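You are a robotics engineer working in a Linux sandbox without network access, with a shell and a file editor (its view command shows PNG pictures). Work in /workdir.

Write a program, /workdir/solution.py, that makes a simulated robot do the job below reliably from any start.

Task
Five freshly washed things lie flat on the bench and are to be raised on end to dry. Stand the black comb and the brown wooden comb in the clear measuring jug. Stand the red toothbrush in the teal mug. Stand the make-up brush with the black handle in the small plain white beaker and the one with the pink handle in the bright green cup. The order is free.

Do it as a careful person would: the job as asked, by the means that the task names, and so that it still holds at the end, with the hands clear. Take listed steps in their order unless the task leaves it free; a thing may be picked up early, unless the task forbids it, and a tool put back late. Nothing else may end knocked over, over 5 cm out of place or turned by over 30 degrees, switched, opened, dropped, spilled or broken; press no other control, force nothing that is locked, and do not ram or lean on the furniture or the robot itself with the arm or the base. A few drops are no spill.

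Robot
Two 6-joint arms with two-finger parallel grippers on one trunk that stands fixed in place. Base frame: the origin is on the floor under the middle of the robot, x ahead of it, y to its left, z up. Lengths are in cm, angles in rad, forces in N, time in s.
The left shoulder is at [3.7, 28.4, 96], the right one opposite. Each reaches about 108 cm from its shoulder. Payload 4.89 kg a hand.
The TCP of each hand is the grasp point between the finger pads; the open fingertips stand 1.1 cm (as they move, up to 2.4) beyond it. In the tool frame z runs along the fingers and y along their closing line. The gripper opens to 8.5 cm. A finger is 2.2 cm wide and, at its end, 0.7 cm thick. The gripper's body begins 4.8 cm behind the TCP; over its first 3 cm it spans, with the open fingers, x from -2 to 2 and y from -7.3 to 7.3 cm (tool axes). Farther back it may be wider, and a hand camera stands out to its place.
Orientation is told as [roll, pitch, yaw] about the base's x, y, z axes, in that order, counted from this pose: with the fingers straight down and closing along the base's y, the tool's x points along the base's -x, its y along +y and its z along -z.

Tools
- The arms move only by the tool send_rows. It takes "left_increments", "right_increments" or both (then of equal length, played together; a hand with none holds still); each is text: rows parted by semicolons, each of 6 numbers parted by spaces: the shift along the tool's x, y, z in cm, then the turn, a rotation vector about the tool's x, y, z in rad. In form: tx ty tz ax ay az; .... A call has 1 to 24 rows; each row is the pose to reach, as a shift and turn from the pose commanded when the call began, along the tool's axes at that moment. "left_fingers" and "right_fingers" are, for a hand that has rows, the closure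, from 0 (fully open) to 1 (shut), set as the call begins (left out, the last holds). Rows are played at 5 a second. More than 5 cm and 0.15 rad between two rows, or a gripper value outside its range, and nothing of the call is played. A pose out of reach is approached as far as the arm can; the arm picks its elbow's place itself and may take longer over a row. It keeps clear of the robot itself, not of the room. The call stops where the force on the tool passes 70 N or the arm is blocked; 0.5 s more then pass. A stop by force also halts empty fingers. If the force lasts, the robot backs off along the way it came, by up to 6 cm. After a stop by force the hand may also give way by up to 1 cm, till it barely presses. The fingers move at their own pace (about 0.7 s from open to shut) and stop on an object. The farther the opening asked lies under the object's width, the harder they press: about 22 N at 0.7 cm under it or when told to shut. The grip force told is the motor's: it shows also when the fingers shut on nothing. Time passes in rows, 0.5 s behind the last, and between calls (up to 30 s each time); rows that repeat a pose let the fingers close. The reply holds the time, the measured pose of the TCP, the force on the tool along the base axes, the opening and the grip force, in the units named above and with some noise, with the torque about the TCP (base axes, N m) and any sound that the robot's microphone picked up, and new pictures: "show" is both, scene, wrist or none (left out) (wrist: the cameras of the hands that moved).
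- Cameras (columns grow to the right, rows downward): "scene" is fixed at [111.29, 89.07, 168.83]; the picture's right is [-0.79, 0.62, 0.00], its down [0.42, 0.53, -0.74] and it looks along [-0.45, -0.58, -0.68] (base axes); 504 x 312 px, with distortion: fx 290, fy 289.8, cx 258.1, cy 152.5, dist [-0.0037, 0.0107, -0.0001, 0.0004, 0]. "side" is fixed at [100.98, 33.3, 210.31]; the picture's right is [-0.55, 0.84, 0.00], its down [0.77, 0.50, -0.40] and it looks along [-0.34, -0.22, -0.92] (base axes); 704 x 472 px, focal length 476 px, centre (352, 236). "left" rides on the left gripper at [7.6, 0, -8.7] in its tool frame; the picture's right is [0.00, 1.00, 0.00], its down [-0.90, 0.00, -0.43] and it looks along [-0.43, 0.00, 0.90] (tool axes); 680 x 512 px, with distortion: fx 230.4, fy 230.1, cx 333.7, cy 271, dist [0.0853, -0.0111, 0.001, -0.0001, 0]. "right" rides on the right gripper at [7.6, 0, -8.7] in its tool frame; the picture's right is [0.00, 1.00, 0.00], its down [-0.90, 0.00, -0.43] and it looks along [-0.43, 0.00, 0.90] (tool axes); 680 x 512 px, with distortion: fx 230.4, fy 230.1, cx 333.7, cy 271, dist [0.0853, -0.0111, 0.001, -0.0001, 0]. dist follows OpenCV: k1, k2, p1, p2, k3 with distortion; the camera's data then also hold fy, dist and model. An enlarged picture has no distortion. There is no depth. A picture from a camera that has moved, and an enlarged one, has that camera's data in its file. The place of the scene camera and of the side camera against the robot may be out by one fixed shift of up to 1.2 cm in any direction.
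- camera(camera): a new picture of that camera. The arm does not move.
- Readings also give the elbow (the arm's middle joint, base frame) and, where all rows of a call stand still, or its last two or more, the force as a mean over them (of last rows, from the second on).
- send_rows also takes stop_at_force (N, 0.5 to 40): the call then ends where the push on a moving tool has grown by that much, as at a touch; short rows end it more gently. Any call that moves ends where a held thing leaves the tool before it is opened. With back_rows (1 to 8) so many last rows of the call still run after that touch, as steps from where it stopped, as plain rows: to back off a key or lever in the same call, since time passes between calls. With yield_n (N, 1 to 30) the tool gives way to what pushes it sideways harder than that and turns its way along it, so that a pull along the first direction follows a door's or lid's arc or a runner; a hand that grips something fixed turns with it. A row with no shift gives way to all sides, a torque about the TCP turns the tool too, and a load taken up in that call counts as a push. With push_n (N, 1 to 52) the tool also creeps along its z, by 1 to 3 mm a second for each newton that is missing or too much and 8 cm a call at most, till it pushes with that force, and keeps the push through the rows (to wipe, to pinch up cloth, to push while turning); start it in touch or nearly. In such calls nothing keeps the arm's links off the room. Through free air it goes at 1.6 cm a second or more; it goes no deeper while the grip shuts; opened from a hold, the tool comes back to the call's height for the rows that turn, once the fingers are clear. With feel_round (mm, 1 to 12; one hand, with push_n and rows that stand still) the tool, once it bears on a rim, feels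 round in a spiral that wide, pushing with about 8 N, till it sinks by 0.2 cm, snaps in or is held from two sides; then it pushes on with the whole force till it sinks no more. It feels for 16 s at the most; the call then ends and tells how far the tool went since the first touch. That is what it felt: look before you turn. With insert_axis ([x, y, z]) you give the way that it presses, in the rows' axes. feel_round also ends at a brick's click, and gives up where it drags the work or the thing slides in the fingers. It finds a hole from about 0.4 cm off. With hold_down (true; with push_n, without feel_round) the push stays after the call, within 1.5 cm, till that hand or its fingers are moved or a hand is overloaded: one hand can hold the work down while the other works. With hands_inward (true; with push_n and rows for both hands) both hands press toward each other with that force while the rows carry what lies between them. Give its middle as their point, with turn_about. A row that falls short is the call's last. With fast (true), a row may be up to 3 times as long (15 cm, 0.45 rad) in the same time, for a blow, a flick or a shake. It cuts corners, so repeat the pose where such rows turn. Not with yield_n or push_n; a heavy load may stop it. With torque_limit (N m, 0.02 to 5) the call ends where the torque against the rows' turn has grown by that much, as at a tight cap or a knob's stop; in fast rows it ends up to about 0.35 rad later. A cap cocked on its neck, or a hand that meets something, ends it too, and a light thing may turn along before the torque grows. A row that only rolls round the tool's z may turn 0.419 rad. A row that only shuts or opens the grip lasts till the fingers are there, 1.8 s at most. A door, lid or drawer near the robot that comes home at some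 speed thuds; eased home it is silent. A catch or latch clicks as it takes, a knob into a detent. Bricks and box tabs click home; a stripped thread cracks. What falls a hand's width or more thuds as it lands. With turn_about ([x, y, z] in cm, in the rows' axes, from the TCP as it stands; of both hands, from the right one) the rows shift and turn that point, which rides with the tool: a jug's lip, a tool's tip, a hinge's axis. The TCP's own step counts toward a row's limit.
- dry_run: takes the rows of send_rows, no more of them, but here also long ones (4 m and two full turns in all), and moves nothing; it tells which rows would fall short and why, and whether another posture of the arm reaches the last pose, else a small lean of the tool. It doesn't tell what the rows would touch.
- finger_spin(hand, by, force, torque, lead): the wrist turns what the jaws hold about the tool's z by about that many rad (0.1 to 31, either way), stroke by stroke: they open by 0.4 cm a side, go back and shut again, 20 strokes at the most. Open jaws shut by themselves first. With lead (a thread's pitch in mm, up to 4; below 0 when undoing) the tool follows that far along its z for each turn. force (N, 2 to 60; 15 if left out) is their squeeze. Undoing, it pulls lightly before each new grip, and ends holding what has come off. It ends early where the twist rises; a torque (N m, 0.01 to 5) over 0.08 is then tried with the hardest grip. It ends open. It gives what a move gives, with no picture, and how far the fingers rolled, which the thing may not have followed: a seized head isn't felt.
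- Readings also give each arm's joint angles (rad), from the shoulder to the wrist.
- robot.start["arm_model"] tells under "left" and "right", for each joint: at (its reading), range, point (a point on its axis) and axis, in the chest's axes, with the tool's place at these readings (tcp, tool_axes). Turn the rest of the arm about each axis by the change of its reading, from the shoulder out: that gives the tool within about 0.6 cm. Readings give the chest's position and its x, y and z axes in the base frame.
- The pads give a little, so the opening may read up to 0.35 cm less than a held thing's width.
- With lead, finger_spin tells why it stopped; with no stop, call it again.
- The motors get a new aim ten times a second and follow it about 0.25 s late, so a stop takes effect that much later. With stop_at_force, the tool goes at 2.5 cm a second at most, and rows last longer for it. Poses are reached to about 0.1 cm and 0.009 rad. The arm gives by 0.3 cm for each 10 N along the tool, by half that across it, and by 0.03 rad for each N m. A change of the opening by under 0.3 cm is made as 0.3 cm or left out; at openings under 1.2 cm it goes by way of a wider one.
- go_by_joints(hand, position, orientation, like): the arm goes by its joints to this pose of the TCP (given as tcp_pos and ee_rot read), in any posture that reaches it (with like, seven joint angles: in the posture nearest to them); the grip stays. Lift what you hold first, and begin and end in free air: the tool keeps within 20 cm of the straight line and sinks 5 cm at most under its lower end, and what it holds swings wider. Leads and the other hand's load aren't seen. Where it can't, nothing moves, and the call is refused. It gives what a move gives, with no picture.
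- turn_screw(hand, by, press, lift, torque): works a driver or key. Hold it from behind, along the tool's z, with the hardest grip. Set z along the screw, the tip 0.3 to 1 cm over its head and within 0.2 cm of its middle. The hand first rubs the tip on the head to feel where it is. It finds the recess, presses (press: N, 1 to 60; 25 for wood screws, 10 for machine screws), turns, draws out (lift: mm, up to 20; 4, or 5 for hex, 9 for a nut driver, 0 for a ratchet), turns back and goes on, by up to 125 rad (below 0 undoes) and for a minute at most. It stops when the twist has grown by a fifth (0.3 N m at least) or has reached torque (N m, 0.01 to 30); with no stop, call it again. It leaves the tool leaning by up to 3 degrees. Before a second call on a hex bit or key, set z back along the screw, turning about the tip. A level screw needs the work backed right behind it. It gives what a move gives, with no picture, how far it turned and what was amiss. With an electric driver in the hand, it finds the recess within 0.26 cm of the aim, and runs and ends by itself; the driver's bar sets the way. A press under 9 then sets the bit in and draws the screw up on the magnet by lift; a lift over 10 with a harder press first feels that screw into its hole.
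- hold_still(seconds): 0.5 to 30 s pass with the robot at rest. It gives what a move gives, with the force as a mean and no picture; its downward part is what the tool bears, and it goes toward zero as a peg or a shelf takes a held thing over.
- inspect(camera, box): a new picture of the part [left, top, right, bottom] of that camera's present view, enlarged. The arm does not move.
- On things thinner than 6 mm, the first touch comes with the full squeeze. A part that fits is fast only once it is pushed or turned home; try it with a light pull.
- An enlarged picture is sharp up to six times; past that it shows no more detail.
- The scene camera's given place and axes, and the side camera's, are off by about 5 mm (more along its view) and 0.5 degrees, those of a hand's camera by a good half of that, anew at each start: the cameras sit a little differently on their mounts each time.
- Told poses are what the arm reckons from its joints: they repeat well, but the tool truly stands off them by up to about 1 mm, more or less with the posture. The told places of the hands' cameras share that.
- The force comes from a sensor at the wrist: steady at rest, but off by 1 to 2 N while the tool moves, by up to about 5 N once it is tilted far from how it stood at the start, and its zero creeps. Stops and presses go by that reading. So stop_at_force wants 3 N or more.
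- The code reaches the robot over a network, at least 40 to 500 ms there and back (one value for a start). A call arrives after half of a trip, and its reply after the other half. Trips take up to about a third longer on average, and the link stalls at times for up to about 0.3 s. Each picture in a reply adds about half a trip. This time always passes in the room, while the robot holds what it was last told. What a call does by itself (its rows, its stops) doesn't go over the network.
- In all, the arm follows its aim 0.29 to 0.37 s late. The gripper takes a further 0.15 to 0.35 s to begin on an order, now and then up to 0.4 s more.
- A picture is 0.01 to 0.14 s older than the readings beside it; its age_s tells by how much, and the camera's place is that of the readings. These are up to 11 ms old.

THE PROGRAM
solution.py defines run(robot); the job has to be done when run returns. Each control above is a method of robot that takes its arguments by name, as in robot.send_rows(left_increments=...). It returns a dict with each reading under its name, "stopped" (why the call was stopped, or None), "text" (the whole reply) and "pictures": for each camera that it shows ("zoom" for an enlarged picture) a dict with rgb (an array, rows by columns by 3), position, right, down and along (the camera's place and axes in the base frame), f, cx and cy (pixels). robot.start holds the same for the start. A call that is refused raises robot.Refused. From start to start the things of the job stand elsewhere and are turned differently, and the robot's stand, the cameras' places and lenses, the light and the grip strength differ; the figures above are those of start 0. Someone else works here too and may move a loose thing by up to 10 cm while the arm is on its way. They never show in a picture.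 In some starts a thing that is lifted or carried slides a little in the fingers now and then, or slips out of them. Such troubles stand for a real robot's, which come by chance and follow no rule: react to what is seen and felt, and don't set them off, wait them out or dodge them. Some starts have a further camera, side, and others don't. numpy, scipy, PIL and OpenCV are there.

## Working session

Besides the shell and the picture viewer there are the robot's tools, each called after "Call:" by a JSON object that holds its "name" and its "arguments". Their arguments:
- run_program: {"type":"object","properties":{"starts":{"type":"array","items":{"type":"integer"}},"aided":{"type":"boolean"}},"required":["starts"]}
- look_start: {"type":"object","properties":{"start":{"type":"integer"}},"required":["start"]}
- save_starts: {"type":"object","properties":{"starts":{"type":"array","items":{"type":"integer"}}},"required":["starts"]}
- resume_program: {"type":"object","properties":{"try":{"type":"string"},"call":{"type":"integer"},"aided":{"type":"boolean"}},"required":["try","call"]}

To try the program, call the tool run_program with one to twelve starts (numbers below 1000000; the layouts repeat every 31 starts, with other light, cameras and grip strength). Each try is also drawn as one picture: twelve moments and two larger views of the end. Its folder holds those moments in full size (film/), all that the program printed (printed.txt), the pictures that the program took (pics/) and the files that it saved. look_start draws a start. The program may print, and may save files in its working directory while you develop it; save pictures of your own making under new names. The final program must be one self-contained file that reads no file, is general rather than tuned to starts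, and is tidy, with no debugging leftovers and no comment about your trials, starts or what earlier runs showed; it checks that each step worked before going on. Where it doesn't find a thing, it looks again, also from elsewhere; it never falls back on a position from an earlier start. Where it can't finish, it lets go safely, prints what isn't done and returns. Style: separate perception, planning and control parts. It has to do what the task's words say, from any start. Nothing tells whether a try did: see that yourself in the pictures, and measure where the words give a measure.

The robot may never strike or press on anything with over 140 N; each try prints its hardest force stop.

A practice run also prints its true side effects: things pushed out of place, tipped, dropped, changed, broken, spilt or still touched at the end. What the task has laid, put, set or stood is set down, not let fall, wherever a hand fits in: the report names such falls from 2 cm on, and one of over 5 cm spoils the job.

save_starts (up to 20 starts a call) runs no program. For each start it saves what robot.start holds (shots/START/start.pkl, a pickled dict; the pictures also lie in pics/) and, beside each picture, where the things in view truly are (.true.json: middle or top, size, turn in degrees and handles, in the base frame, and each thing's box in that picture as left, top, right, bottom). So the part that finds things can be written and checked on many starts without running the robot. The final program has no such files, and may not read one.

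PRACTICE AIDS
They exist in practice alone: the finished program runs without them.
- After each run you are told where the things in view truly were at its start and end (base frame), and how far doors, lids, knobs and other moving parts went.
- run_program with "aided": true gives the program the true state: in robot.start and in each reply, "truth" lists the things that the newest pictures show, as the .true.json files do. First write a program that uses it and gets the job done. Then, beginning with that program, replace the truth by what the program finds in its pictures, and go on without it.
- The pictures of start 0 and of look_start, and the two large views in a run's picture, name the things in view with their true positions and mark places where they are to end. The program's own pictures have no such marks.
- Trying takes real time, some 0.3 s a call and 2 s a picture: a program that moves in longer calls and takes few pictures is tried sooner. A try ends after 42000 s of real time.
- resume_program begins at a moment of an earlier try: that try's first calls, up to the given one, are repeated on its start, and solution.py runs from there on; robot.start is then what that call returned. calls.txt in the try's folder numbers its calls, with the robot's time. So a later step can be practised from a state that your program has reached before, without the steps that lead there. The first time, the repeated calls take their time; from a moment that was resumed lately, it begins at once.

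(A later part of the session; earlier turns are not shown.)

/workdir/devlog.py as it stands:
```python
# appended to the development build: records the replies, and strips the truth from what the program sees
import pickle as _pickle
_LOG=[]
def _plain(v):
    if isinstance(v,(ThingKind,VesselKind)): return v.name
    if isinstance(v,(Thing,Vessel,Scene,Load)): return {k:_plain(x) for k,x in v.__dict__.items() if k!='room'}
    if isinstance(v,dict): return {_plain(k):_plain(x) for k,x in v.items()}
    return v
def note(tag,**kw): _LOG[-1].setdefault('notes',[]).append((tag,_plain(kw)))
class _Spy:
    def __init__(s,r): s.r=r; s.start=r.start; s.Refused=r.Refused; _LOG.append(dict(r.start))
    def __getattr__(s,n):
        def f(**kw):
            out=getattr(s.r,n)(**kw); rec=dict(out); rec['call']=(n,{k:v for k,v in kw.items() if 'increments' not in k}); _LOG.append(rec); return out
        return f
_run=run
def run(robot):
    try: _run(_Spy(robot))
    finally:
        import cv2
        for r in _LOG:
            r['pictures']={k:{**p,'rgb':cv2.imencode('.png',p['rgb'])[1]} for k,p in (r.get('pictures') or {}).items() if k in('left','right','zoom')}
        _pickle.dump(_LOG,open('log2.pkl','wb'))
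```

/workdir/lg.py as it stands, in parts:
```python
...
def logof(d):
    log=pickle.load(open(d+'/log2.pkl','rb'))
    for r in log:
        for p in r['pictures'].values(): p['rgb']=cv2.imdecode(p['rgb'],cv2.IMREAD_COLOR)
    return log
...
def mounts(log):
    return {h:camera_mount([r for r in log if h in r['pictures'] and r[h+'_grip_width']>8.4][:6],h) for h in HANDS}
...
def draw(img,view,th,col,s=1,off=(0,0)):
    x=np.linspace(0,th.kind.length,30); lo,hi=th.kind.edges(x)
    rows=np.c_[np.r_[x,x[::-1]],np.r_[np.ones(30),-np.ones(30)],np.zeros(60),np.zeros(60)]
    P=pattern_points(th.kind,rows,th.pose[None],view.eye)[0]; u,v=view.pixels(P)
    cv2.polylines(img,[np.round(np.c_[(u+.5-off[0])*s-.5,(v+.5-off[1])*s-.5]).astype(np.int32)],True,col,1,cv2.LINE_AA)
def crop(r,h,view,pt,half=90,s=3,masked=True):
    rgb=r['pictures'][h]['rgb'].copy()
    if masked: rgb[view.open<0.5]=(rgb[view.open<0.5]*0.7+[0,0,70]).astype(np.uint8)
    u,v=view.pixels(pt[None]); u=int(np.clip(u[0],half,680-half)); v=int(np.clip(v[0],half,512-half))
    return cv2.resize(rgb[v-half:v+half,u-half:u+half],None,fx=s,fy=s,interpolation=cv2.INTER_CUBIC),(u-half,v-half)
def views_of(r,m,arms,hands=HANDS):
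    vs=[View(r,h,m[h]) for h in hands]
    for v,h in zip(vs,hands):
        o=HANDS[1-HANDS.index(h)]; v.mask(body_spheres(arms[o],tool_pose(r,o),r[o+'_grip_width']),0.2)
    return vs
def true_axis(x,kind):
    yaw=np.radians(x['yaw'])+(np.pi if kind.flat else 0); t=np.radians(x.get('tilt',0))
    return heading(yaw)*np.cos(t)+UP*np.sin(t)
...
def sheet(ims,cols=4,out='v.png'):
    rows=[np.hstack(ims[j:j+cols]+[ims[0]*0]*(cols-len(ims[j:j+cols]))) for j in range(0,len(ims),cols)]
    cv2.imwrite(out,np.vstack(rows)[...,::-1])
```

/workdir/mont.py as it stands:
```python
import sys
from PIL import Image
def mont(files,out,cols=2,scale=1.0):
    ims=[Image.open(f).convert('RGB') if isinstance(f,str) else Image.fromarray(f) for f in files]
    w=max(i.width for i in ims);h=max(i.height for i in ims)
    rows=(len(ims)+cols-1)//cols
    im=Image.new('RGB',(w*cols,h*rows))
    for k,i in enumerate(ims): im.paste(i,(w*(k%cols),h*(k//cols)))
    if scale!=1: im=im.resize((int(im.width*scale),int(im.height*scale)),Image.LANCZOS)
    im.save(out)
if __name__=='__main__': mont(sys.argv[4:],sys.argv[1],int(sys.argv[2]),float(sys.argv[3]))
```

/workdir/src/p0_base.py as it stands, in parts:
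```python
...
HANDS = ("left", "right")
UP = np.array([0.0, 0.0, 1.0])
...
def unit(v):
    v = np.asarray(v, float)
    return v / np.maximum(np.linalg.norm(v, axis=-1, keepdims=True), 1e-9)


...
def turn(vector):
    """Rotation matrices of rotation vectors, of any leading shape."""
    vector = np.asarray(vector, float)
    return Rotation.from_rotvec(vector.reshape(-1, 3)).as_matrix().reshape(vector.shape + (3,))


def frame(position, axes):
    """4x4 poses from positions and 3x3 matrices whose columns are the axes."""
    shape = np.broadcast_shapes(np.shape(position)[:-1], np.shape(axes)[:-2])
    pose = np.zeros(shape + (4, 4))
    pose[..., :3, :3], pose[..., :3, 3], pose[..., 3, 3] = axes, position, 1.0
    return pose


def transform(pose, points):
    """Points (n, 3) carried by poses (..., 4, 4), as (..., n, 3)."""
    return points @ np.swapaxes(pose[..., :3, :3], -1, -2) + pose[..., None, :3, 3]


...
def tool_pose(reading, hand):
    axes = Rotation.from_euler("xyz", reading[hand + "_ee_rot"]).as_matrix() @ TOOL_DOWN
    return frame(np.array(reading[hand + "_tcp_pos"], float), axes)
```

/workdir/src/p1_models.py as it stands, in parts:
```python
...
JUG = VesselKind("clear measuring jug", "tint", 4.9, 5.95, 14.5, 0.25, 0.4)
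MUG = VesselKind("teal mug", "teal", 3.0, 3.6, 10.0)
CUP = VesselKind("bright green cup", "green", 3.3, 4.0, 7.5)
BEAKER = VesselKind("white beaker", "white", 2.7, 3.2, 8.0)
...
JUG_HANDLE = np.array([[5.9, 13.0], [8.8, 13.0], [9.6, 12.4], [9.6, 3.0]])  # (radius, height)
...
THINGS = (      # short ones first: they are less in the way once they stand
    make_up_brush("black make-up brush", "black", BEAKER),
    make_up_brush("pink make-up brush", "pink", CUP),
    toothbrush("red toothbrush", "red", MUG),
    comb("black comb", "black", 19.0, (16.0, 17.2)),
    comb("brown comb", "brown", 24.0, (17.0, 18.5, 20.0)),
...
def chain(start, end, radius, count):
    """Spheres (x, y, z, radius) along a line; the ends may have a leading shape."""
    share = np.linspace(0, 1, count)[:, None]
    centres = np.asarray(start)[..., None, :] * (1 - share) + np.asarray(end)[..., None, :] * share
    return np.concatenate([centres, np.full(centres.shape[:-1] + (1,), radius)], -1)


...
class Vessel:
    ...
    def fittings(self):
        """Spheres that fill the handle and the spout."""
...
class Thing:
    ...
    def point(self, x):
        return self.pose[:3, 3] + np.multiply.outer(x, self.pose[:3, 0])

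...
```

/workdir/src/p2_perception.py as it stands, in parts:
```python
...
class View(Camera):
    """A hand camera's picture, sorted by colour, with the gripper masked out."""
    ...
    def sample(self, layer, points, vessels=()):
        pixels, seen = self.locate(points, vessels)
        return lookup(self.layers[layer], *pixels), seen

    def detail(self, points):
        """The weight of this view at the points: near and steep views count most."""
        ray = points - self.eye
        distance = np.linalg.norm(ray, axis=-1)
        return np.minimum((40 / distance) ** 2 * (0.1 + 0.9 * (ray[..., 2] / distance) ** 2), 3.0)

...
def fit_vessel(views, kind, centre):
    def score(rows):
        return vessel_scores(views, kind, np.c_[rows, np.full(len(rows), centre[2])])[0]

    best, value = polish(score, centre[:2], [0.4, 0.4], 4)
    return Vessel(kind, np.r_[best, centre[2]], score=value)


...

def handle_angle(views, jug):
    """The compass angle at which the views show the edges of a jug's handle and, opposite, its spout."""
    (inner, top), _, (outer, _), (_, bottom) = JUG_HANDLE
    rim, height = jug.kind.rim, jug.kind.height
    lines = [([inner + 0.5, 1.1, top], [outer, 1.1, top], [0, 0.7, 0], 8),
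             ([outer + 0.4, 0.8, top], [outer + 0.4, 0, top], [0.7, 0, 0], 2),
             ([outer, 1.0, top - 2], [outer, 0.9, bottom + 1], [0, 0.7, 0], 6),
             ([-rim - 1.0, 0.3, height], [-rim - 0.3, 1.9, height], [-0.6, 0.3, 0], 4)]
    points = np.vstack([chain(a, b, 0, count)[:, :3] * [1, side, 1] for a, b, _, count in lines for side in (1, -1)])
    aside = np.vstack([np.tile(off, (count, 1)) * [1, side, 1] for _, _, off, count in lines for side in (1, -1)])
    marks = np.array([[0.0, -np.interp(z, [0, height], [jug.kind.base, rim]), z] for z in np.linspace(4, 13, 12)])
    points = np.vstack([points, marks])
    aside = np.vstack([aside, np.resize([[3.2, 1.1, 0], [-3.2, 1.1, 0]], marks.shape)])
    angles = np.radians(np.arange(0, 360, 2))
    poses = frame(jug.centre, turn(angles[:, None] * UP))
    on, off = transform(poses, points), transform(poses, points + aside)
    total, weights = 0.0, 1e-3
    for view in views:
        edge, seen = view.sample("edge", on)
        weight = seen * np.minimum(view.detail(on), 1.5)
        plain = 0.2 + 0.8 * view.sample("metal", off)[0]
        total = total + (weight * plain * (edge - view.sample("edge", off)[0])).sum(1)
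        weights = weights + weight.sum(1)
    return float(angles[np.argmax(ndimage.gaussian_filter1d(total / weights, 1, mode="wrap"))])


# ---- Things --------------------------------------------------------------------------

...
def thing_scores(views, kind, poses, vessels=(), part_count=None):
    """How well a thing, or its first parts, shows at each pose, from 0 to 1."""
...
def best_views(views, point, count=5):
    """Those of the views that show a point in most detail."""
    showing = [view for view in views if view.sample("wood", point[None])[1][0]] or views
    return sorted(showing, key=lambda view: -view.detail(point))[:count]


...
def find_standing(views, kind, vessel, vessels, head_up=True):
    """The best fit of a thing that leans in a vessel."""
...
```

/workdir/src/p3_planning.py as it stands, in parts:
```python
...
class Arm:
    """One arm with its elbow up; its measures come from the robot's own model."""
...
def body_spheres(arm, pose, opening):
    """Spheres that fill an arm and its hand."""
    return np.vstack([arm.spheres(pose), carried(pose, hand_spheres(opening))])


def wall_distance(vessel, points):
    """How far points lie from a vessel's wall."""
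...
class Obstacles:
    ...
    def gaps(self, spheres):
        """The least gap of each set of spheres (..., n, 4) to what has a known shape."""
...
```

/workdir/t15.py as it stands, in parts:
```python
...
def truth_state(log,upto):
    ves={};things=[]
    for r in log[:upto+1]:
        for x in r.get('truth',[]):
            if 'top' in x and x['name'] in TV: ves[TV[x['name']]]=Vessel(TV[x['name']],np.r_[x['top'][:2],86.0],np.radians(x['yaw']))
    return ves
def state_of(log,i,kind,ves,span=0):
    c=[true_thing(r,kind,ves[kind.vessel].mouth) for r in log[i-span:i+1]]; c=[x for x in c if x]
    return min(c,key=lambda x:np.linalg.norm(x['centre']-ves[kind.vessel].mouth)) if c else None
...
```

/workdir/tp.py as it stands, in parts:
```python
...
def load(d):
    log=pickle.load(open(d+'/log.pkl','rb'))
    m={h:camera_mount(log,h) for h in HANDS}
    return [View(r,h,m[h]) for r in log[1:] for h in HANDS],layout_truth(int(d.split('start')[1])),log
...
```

```bash
cd /workdir && cat > t24.py <<'EOF'
import pickle,sys,numpy as np
log=pickle.load(open(sys.argv[1]+'/log2.pkl','rb')); last=None
for i,r in enumerate(log):
    s=[(x['name'][:4]+str(round(x['size'][0])),x['centre'],x['yaw'],x['tilt']) for x in r.get('truth',[]) if x['name']=='comb' and 'size' in x and x['centre'][2]>90]+[(x['top'][:2],x['yaw']) for x in r.get('truth',[]) if x['name']=='bench jug' and 'top' in x]
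    if i>=int(sys.argv[2]) and i<int(sys.argv[3]): print(i,round(r['time']),r['left_tcp_pos'],r['left_grip_width'],r['left_ft_force'],'STOP' if r['stopped'] else '',s if s!=last else '')
    last=s
EOF
python3 t24.py runs/010_start21 113 124; python3 t24.py runs/010_start21 138 151
```

```text
113 329 [70.38, 14.29, 116.22] 2.81 [0.4, 0.8, -0.1]  [('comb19', [70.8, 13.9, 107.9], 152.0, 78), ([69.2, 15.1], 81.0)]
114 330 [70.38, 14.29, 116.23] 2.81 [0.3, 0.6, -0.3]  
115 334 [70.34, 14.27, 110.52] 2.81 [0.8, 0.7, 0.1]  [('comb19', [70.8, 13.9, 102.2], 152.0, 78), ([69.2, 15.1], 81.0)]
116 338 [70.39, 14.23, 104.88] 2.81 [0.3, 0.9, 0.0]  [('comb19', [70.9, 13.9, 96.5], 152.0, 78), ([69.2, 15.1], 81.0)]
117 340 [71.97, 13.26, 104.55] 2.81 [0.2, 0.8, -0.4]  [('comb19', [72.4, 12.9, 96.2], 153.0, 78), ([69.2, 15.1], 81.0)]
118 342 [72.02, 13.33, 104.14] 2.81 [0.2, 0.7, -0.2]  [('comb19', [72.5, 13.1, 95.8], 150.0, 77), ([69.2, 15.1], 81.0)]
119 344 [72.03, 13.34, 104.04] 4.52 [0.1, 0.6, 0.1]  [('comb19', [70.2, 14.9, 94.4], 155.0, 55), ([69.2, 15.1], 81.0)]
120 347 [70.16, 14.37, 105.46] 4.52 [0.5, 0.8, -0.3]  
121 349 [65.5, 17.14, 108.94] 4.52 [0.6, 0.3, -0.3]  
122 350 [65.5, 17.14, 108.93] 4.52 [0.4, 0.4, -0.4]  
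123 357 [65.51, 17.12, 108.93] 4.52 [0.4, 0.8, -0.2]  
138 402 [64.03, 31.97, 127.71] 2.81 [-0.1, 0.2, 0.0]  [('comb19', [70.2, 14.9, 94.4], 155.0, 55), ('comb24', [60.2, 26.7, 121.1], -142.0, 58), ([69.2, 15.1], 81.0)]
139 408 [70.14, 13.04, 123.85] 2.81 [-0.1, -0.2, -0.1]  [('comb19', [70.2, 14.9, 94.4], 155.0, 55), ('comb24', [70.3, 12.8, 114.6], 120.0, 77), ([69.2, 15.1], 81.0)]
140 409 [70.14, 13.05, 123.85] 2.81 [-0.3, -0.1, 0.1]  
141 413 [70.14, 13.02, 119.2] 2.81 [-0.3, 0.1, 0.2]  [('comb19', [70.2, 14.9, 94.4], 155.0, 55), ('comb24', [70.3, 12.8, 109.9], 120.0, 77), ([69.2, 15.1], 81.0)]
142 414 [70.14, 13.02, 119.21] 2.81 [-0.2, -0.1, 0.0]  
143 418 [70.16, 13.07, 113.6] 2.81 [0.0, 0.0, 0.2]  [('comb19', [70.2, 14.9, 94.4], 155.0, 55), ('comb24', [70.2, 13.1, 104.4], 120.0, 75), ([69.2, 15.1], 81.0)]
144 421 [70.21, 12.99, 107.92] 2.81 [0.2, 0.0, 0.3]  [('comb19', [70.1, 14.5, 94.4], 160.0, 56), ('comb24', [69.7, 13.8, 99.1], 121.0, 69), ([69.2, 15.1], 81.0)]
145 423 [71.15, 11.41, 107.72] 2.81 [-0.2, 0.3, -0.1]  [('comb19', [70.3, 13.7, 94.6], 170.0, 59), ('comb24', [70.6, 12.5, 98.9], 120.0, 67), ([69.2, 15.1], 81.0)]
146 426 [71.14, 11.41, 107.2] 2.81 [-0.4, 0.1, -0.1]  [('comb19', [70.3, 13.6, 94.6], 171.0, 59), ('comb24', [70.6, 12.5, 98.4], 119.0, 67), ([69.2, 15.1], 81.0)]
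147 429 [71.14, 11.4, 107.11] 4.52 [-0.2, 0.1, 0.5]  [('comb19', [70.3, 13.6, 94.6], 171.0, 59), ('comb24', [70.4, 13.1, 96.5], 123.0, 57), ([69.2, 15.1], 81.0)]
148 431 [70.27, 12.84, 108.98] 4.52 [-0.1, -0.3, -0.1]  
149 433 [68.17, 16.58, 113.9] 4.52 [0.0, -0.1, -0.1]  
150 434 [68.18, 16.57, 113.9] 4.52 [-0.1, 0.0, -0.2]  
```

```bash
cd /workdir && python3 - <<'EOF'
import pickle
log=pickle.load(open('/workdir/runs/010_start21/log2.pkl','rb')); last=None
for i,r in enumerate(log[:114]):
    s=[(x['top'][:2],x['yaw']) for x in r.get('truth',[]) if x['name']=='bench jug' and 'top' in x]
    if s and s!=last: print(i,round(r['time']),r['left_tcp_pos'],r['left_ee_rot'],r['right_tcp_pos'],s,log[i-1]['left_tcp_pos'],[x['centre'] for x in r['truth'] if x['name']=='comb' and 'size' in x]); last=s
EOF
(python3 t15.py runs/011_start* > a.txt &  python3 t15.py runs/010_start* > b.txt; wait; cat a.txt b.txt)
```

```text
0 0 [52.63, 19.28, 113.05] [0.0, 0.0, 0.0] [49.36, -26.55, 116.77] [([69.0, 15.0], 90.0)] [54.87, 57.87, 121.86] [[68.4, 37.5, 86.2], [57.0, 50.9, 86.2]]
98 286 [64.19, 29.17, 92.25] [-0.002, 0.351, -2.028] [54.85, -57.88, 122.11] [([69.2, 15.0], 83.0)] [63.55, 27.61, 97.01] [[68.4, 37.5, 86.2], [57.0, 50.9, 86.2]]
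99 289 [64.8, 30.31, 89.52] [-0.002, 0.351, -2.037] [54.85, -57.88, 122.11] [([69.2, 15.1], 81.0)] [64.19, 29.17, 92.25] [[68.4, 37.5, 86.2], [57.0, 50.9, 86.2]]
011_start16 black m sv-0.16 cl+0.63/0.2 sv+0.41/0.3 | pink ma sv-0.05 cl+0.73/0.5 sv+0.68/0.5 | red too sv-0.03 cl+0.59/0.4 sv+0.75/0.4 | black c sv-0.03 cl+0.67/0.1 sv+0.29/0.2 | brown c sv-0.01 cl+0.65/0.1 sv+0.54/0.1
011_start20 black m sv-0.19 cl+0.61/0.3 sv+0.38/0.3 | pink ma sv-0.05 cl+0.69/0.4 sv+0.61/0.4 | red too sv-0.03 cl+0.63/0.4 sv+0.52/0.4 | black c sv-0.02 cl+0.55/0.5 sv+0.42/0.1 | brown c sv-0.01 cl+0.56/0.1 sv+0.59/0.1
011_start22 black m sv-0.17 cl+0.52/0.3 sv+0.52/0.3 | pink ma sv-0.07 cl+0.71/0.3 sv+0.34/0.3 | red too sv-0.01 cl+0.61/0.4 sv+0.72/0.3 | black c sv-0.16 cl+0.55/0.1 sv+0.20/1.1 | brown c sv-0.00 cl+0.52/0.6 sv+0.64/0.2
010_start21 black m sv-0.20 cl+0.62/0.4 sv+0.56/0.4 | pink ma sv-0.05 cl+0.67/0.5 sv+0.55/0.5 | red too sv-0.02 cl+0.83/0.3 sv+0.76/0.3 | black c sv-0.08 cl+0.62/4.4 sv+0.26/4.1 | brown c sv-0.01 cl+0.69/0.1 sv+0.73/0.1
010_start5 black m sv-0.18 cl+0.66/0.4 sv+0.51/0.4 | pink ma sv-0.05 cl+0.70/0.4 sv+0.68/0.5 | red too sv-0.03 cl+0.72/0.3 sv+0.68/0.3 | black c sv-0.02 cl+0.52/0.5 sv+0.34/0.2 | brown c sv-0.03 cl+0.53/0.5 sv+0.62/0.2
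010_start6 black m sv-0.18 cl+0.66/0.4 sv+0.72/0.4 | pink ma sv-0.07 cl+0.70/0.5 sv+0.51/0.5 | red too sv-0.01 cl+0.66/0.4 sv+0.78/0.3 | black c sv-0.15 cl+0.71/0.1 sv+0.33/0.3 | brown c sv-0.04 cl+0.77/0.3 sv+0.68/0.1
010_start9 black m sv-0.18 cl+0.67/0.4 sv+0.56/0.4 | pink ma sv-0.11 cl+0.67/0.5 sv+0.55/0.5 | red too sv-0.04 cl+0.68/0.4 sv+0.64/0.4 | black c sv-0.04 cl+0.54/0.2 sv+0.33/0.3 | brown c sv-0.01 cl+0.67/0.2 sv+0.52/0.1
```

```bash
cd /workdir && cat > t25.py <<'EOF'
exec(open('/workdir/lg.py').read())
# least true-geometry gap of either hand to the vessels over a run, and the handle's error
TV={'bench jug':JUG,'rinse beaker':BEAKER,'tooth mug':MUG,'soda cup':CUP}
for d in sys.argv[1:]:
    log=pickle.load(open(d+'/log2.pkl','rb')); arms={h:Arm(log[0],h) for h in HANDS}; ves={}; errs=[]; gaps=[]
    for r in log[:12]:
        for x in r.get('truth',[]):
            if 'top' in x and x['name'] in TV: ves[TV[x['name']]]=Vessel(TV[x['name']],np.r_[x['top'][:2],86.0],np.radians(x['yaw']))
    for i,r in enumerate(log):
        for t,n in r.get('notes',[]):
            if t=='look' and JUG.name in n['scene']['vessels']:
                e=round(np.degrees((n['scene']['vessels'][JUG.name]['handle']-ves[JUG].handle+np.pi)%(2*np.pi)-np.pi))
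                if e not in errs: errs.append(e)
        for h in HANDS:
            b=body_spheres(arms[h],tool_pose(r,h),min(r[h+'_grip_width'],8.5))
            for k,v in ves.items():
                g=wall_distance(v,b[:,:3])-b[:,3]; gaps.append((round(g.min(),1),i,k.name.split()[-1],int(g.argmin())))
            f=ves[JUG].fittings(); g=(cdist(b[:,:3],f[:,:3])-f[:,3]).min(1)-b[:,3]; gaps.append((round(g.min(),1),i,'handle',int(g.argmin())))
    print(d[5:],'handle err',errs,[(float(a),b,c,e) for a,b,c,e in sorted(gaps)[:4]])
EOF
python3 t25.py runs/009* runs/010* runs/011*; cat > t26.py <<'EOF'
exec(open('/workdir/t15.py').read().split("if __name__")[0])
log=logof(sys.argv[1]); i=int(sys.argv[2]); k=[k for k in THINGS if k.name.startswith(sys.argv[3])][0]; m=mounts(log); arms={h:Arm(log[0],h) for h in HANDS}
r=log[i]; vs=views_of(r,m,arms); ves=truth_state(log,i); x=state_of(log,i,k,ves); f=find_standing(vs,k,ves[k.vessel],list(ves.values())); a=true_axis(x,k)
if a@(x['centre']-ves[k.vessel].centre)<0 or 1:
    c=[]
    for q in (a,a*[-1,-1,1]):
        across=unit(np.cross(q,UP))
        for s in np.radians(np.arange(0,360,15)): c.append(frame(x['centre']-q*k.length/2,turn(q*s)@np.stack([q,across,np.cross(q,across)],-1)))
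    c=np.array(c); sc=thing_scores(vs,k,c,list(ves.values())); t=Thing(k,c[sc.argmax()],sc.max())
print(f.score,t.score,[thing_scores([v],k,np.array([f.pose,t.pose])).round(2) for v in vs],t.point(0)-ves[k.vessel].centre); ims=[]
for h,v in zip(HANDS,vs):
    im,off=crop(r,h,v,t.middle,140,2); draw(im,v,t,(0,255,0),2,off); draw(im,v,f,(255,0,255),2,off); ims.append(im)
sheet(ims,2)
EOF
python3 t26.py runs/010_start21 122 'black c'
```

```text
009_start0 handle err [-3, 3, 1, -67, -65] [(1.4, 318, 'jug', 112), (1.4, 319, 'jug', 112), (1.4, 320, 'jug', 112), (1.5, 321, 'jug', 112)]
009_start1 handle err [1] [(1.5, 108, 'cup', 46), (1.6, 51, 'beaker', 30), (1.6, 107, 'cup', 42), (1.7, 52, 'beaker', 30)]
010_start21 handle err [172] [(-1.7, 102, 'handle', 84), (-1.7, 103, 'handle', 84), (-1.6, 101, 'handle', 84), (-1.5, 99, 'handle', 84)]
010_start5 handle err [-1] [(1.3, 34, 'beaker', 42), (1.5, 33, 'beaker', 42), (1.6, 32, 'beaker', 42), (1.7, 59, 'cup', 42)]
010_start6 handle err [0] [(1.3, 33, 'beaker', 42), (1.3, 34, 'beaker', 46), (1.3, 73, 'mug', 79), (1.3, 74, 'mug', 79)]
010_start9 handle err [2] [(1.1, 54, 'beaker', 42), (1.2, 53, 'beaker', 42), (1.3, 66, 'cup', 74), (1.3, 67, 'cup', 74)]
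011_start16 handle err [0] [(1.3, 34, 'beaker', 42), (1.6, 33, 'beaker', 42), (1.8, 151, 'jug', 46), (1.9, 32, 'beaker', 46)]
011_start20 handle err [0] [(1.1, 58, 'beaker', 42), (1.3, 57, 'beaker', 42), (1.6, 56, 'beaker', 42), (1.8, 150, 'jug', 46)]
011_start22 handle err [-1] [(1.3, 86, 'beaker', 42), (1.5, 85, 'beaker', 42), (1.7, 84, 'beaker', 42), (1.8, 188, 'jug', 46)]
0.6164448716410208 0.5757478917024624 [array([0.77, 0.85]), array([0.  , 0.21])] [-3.93844951  2.10283683  0.61805558]
```

View /workdir/v.png

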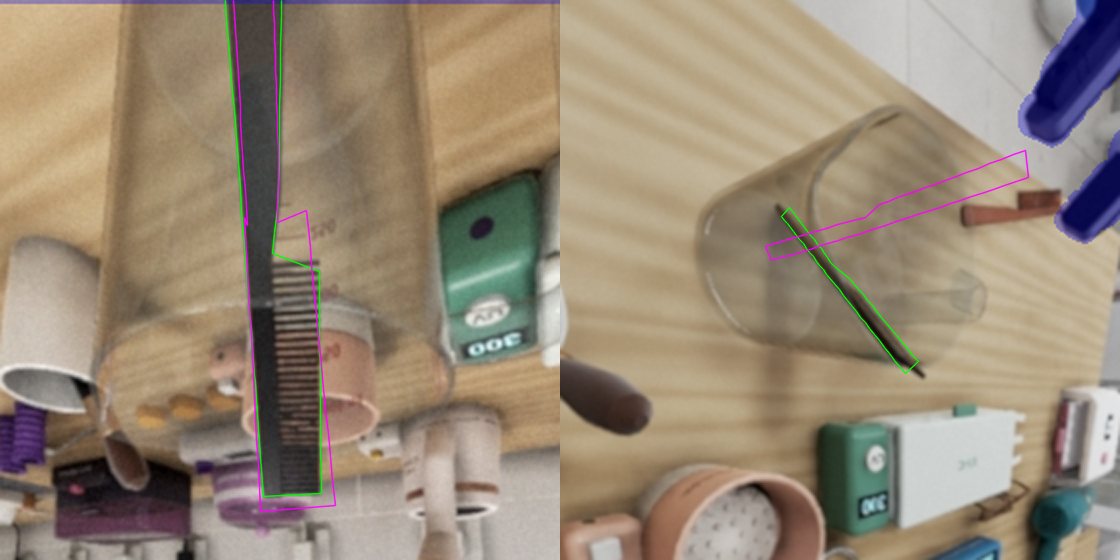

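```bash
cd /workdir && cat >> lg.py <<'EOF'
TV={'bench jug':JUG,'rinse beaker':BEAKER,'tooth mug':MUG,'soda cup':CUP}
def first_survey(d):
    """views of the first sweep, true vessels"""
    if glob.glob(d+'/log2.pkl'): log=logof(d)
    else: log=pickle.load(open(d+'/log.pkl','rb'))
    m=mounts(log); sw=[i for i,r in enumerate(log) if len(r['pictures'])==2 and i][:5]
    if 'truth' not in log[0]:
        lay=int(d.split('start')[1])%31; tr=[x for f in glob.glob(f'/workdir/shots/{lay}/pics/*.true.json') for x in (lambda j:j if isinstance(j,list) else j.get('things',[]))(__import__('json').load(open(f)))]
    else: tr=[x for r in log[:sw[-1]+1] for x in r['truth']]
    ves={TV[x['name']]:Vessel(TV[x['name']],np.r_[x['top'][:2],86.0],np.radians(x['yaw'])) for x in tr if 'top' in x and x['name'] in TV}
    return [View(log[j],h,m[h]) for j in sw for h in HANDS],ves,[(log[j],h) for j in sw for h in HANDS]
EOF
cat > t27.py <<'EOF'
exec(open('/workdir/lg.py').read())
ims=[]
for d in sys.argv[1:]:
    vs,ves,rs=first_survey(d); jug=ves[JUG]
    for v in best_views(vs,jug.mouth,4):
        r,h=rs[vs.index(v)]; im,off=crop(r,h,v,jug.centre+9*UP,140,1.5,False); ims.append(im)
sheet(ims)
EOF
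python3 t27.py runs/010_start21 runs/011_start22
```

```text
(no output)
```

View /workdir/v.png

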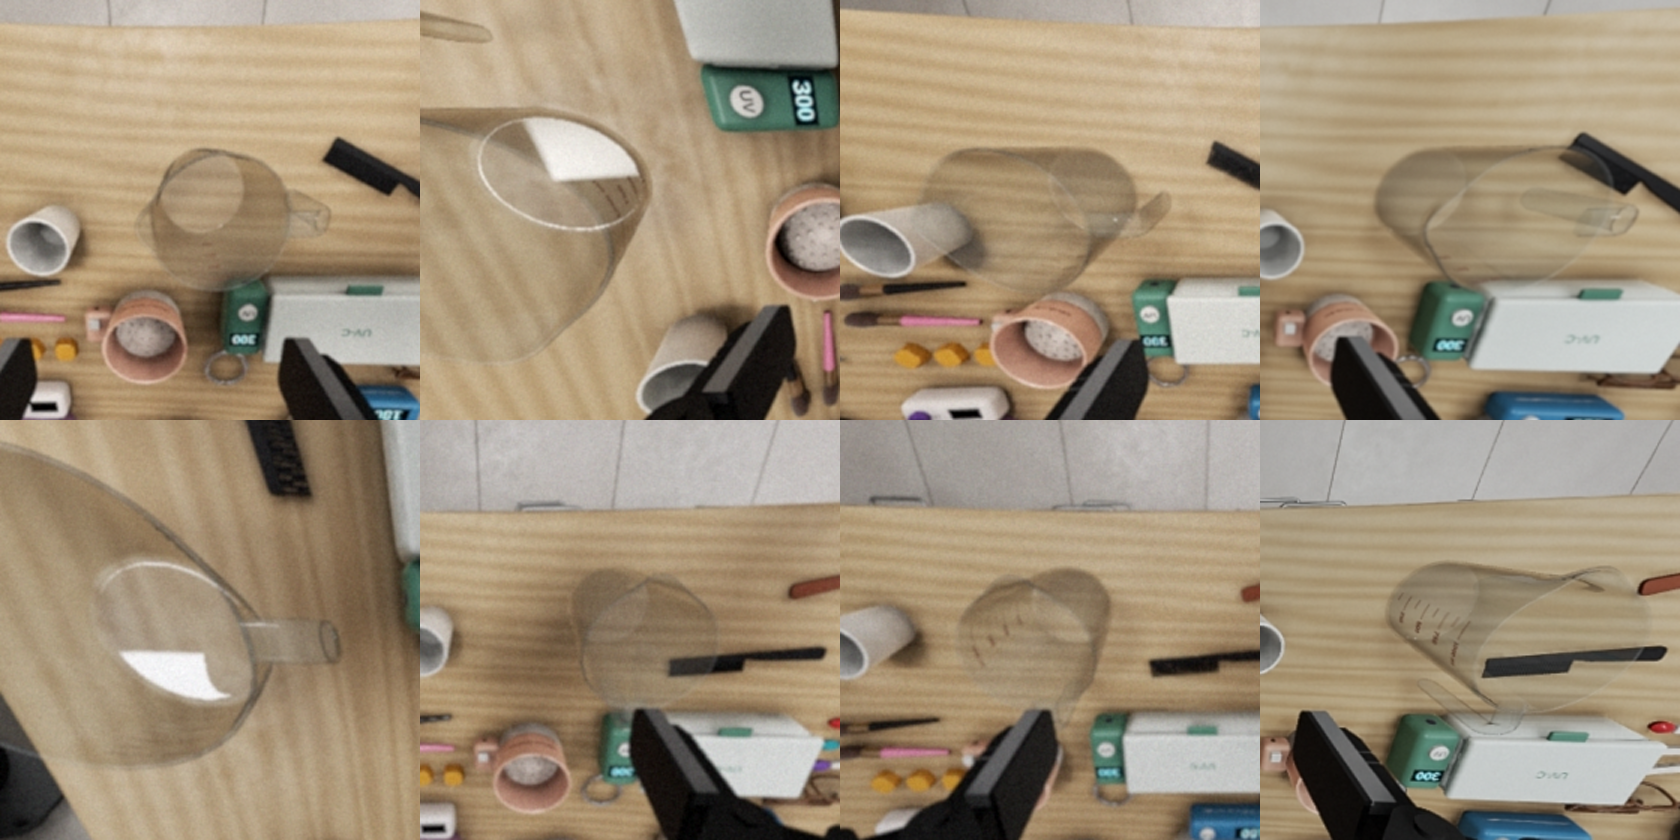

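```bash
cd /workdir && cat > t28.py <<'EOF'
exec(open('/workdir/lg.py').read())
import os
ds=sorted(glob.glob('runs/004_start*')+glob.glob('runs/005_start*')+glob.glob('runs/00[89]_start*')+glob.glob('runs/01*_start*'))
out={}
for d in ds:
    if not (glob.glob(d+'/log2.pkl') or glob.glob(d+'/log.pkl')): continue
    try: vs,ves,rs=first_survey(d)
    except Exception as e: print(d,e); continue
    if JUG not in ves: print(d,'no jug'); continue
    jug=fit_vessel(vs,JUG,ves[JUG].centre); vs=best_views(vs,jug.mouth,7)
    for v in vs: v.layers={k:v.layers[k] for k in('tint','edge','metal','wood')}
    out[d[5:]]=([{k:x for k,x in v.__dict__.items()} for v in vs],jug.centre,ves[JUG].handle)
pickle.dump(out,open('/tmp/jugs.pkl','wb')); print(len(out))
EOF
python3 t28.py; cat > t29.py <<'EOF'
exec(open('/workdir/lg.py').read())
data=pickle.load(open('/tmp/jugs.pkl','rb'))
def mk(d): v=View.__new__(View); v.__dict__.update(d); return v
ANG=np.radians(np.arange(0,360,3))
def bars(views,jug):
    (inner,top),_,(outer,_),(_,bottom)=JUG_HANDLE
    poses=frame(jug.centre,turn(ANG[:,None]*UP)); total,weights=0.0,0.0
    for a,b,n in (([inner+1.0,0,top],[outer-0.3,0,top],6),([outer,0,top-1.5],[outer,0,bottom+0.8],10)):
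        P=transform(poses,chain(a,b,0,n)[:,:3]); along=unit(P[:,-1:]-P[:,:1]); side=poses[:,None,:3,1]
        for v in views:
            across=unit(np.cross(along,P-v.eye)); broad=abs((across*side).sum(-1,keepdims=True)); half=1.0*broad+0.3*np.sqrt(1-np.minimum(broad,1)**2)
            steps=[];w=np.minimum(v.detail(P),1.5)
            for s in(1,-1):
                i,seen=v.sample('tint',P+s*across*np.maximum(half-G,0)); o,seen2=v.sample('tint',P+s*across*(half+G))
                w=w*seen*seen2*v.sample('metal',P+s*across*(half+G))[0]*v.sample('metal',P)[0]; steps.append(np.clip((i-o)/SC,-1,1))
            total=total+(w*np.min(steps,0)).sum(1); weights=weights+w.sum(1)
    return total/(weights+W0)
import inspect
src=open('src/p2_perception.py').read(); s=src[src.index('def handle_angle'):src.index('# ---- Things')]
exec(s.replace('def handle_angle','def old').replace('np.arange(0, 360, 2)','np.arange(0, 360, 3)').replace('return float(angles[np.argmax(ndimage.gaussian_filter1d(total / weights, 1, mode="wrap"))])','return total/weights'))
def rep(name,curves):
    o=[]
    for d,c in curves.items():
        c=ndimage.gaussian_filter1d(c,.7,mode='wrap'); e=abs((ANG-data[d][2]+np.pi)%(2*np.pi)-np.pi); o.append((c[e<.15].max(),c[e>.35].max()))
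    o=np.array(o); print(name,'true',np.sort(o[:,0])[[0,1,2,len(o)//2]].round(2),'false',np.sort(o[:,1])[[len(o)//2,-3,-2,-1]].round(2),'margin',np.sort(o[:,0]-o[:,1])[:6].round(2))
D={d:([mk(v) for v in vs],Vessel(JUG,c)) for d,(vs,c,a) in data.items()}
O={d:old(*x) for d,x in D.items()}; rep('old',O)
for G,SC,W0 in((.3,.12,3),(.45,.12,3),(.3,.2,3),(.3,.07,3),(.3,.12,8)):
    B={d:bars(*x) for d,x in D.items()}; rep(f'bars {G} {SC} {W0}',B); rep('  sum',{d:B[d]+2*O[d] for d in D})
EOF
python3 t29.py
```

```text
29
old true [0.07 0.07 0.08 0.12] false [0.07 0.12 0.13 0.14] margin [-0.05 -0.05 -0.01 -0.    0.01  0.01]
bars 0.3 0.12 3 true [-0.14 -0.14 -0.11  0.13] false [-0.04  0.06  0.06  0.12] margin [-0.23 -0.14 -0.1  -0.07 -0.06  0.04]
  sum true [0.05 0.07 0.13 0.35] false [0.03 0.14 0.14 0.19] margin [-0.12  0.02  0.05  0.06  0.17  0.17]
bars 0.45 0.12 3 true [-0.06 -0.01  0.06  0.26] false [-0.04  0.08  0.08  0.09] margin [-0.14  0.01  0.08  0.1   0.11  0.14]
  sum true [0.15 0.15 0.27 0.5 ] false [0.03 0.12 0.15 0.15] margin [-0.    0.12  0.17  0.21  0.25  0.35]
bars 0.3 0.2 3 true [-0.11 -0.1  -0.09  0.09] false [-0.02  0.03  0.04  0.07] margin [-0.17 -0.1  -0.07 -0.07 -0.05 -0.  ]
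  sum true [0.06 0.07 0.14 0.32] false [0.07 0.16 0.19 0.2 ] margin [-0.06  0.01  0.02  0.05  0.06  0.09]
bars 0.3 0.07 3 true [-0.16 -0.14 -0.11  0.18] false [-0.06  0.04  0.08  0.14] margin [-0.23 -0.15 -0.09 -0.08  0.01  0.07]
  sum true [0.08 0.08 0.13 0.37] false [0.   0.1  0.12 0.21] margin [-0.12  0.01  0.09  0.13  0.25  0.26]
bars 0.3 0.12 8 true [-0.13 -0.12 -0.1   0.12] false [-0.02  0.03  0.03  0.07] margin [-0.17 -0.1  -0.09 -0.06 -0.05  0.03]
  sum true [0.07 0.08 0.14 0.34] false [0.05 0.13 0.15 0.16] margin [-0.06  0.03  0.06  0.06  0.14  0.15]
```

```bash
cd /workdir; ls; wc -l src/*; cat build.py; cat ed.py
```

```text
a.txt
b.txt
ba.py
build.py
col.py
dev.py
devlog.py
e1.py
e2.py
e3.py
e4.py
e5.py
e6.py
ed.py
fin.py
lg.py
m1.png
m2.png
m_s.png
m_side0.png
m_side1.png
m_w.png
meas.py
mont.py
pics
runs
shots
solution.py
src
src_v1
start0
t10.py
t11.py
t12.py
t13.py
t14.py
t15.py
t16.py
t17.py
t18.py
t19.py
t2.py
t20.py
t21.py
t22.py
t23.py
t24.py
t25.py
t26.py
t27.py
t28.py
t29.py
t3.py
t4.py
t5.py
t6.py
t7.py
t8.py
t9.py
tab.py
tp.py
v.png
   67 src/p0_base.py
  220 src/p1_models.py
  676 src/p2_perception.py
  356 src/p3_planning.py
   76 src/p4_control.py
  386 src/p5_job.py
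 1781 total
import sys,glob,re
s='\n'.join(open(f).read() for f in sorted(glob.glob('/workdir/src/p*.py')))
if 'final' in sys.argv:
    s=''.join(l for l in s.splitlines(True) if not l.rstrip().endswith('#DEV'))
else: s+='\n'+open('/workdir/devlog.py').read()
open('/workdir/solution.py','w').write(s); compile(s,'s','exec'); print(len(s.splitlines()),'lines')
class Ed:
    def __init__(s,p): s.p=f'/workdir/src/{p}.py'; s.s=open(s.p).read()
    def rep(s,a,b):
        assert s.s.count(a)==1,(s.s.count(a),a); s.s=s.s.replace(a,b); return s
    def between(s,a,b,new):
        i=s.s.index(a); j=s.s.index(b,i) if b else len(s.s); s.s=s.s[:i]+new+s.s[j:]; return s
    def __enter__(s): return s
    def __exit__(s,t,*a):
        if t is None: open(s.p,'w').write(s.s)
```

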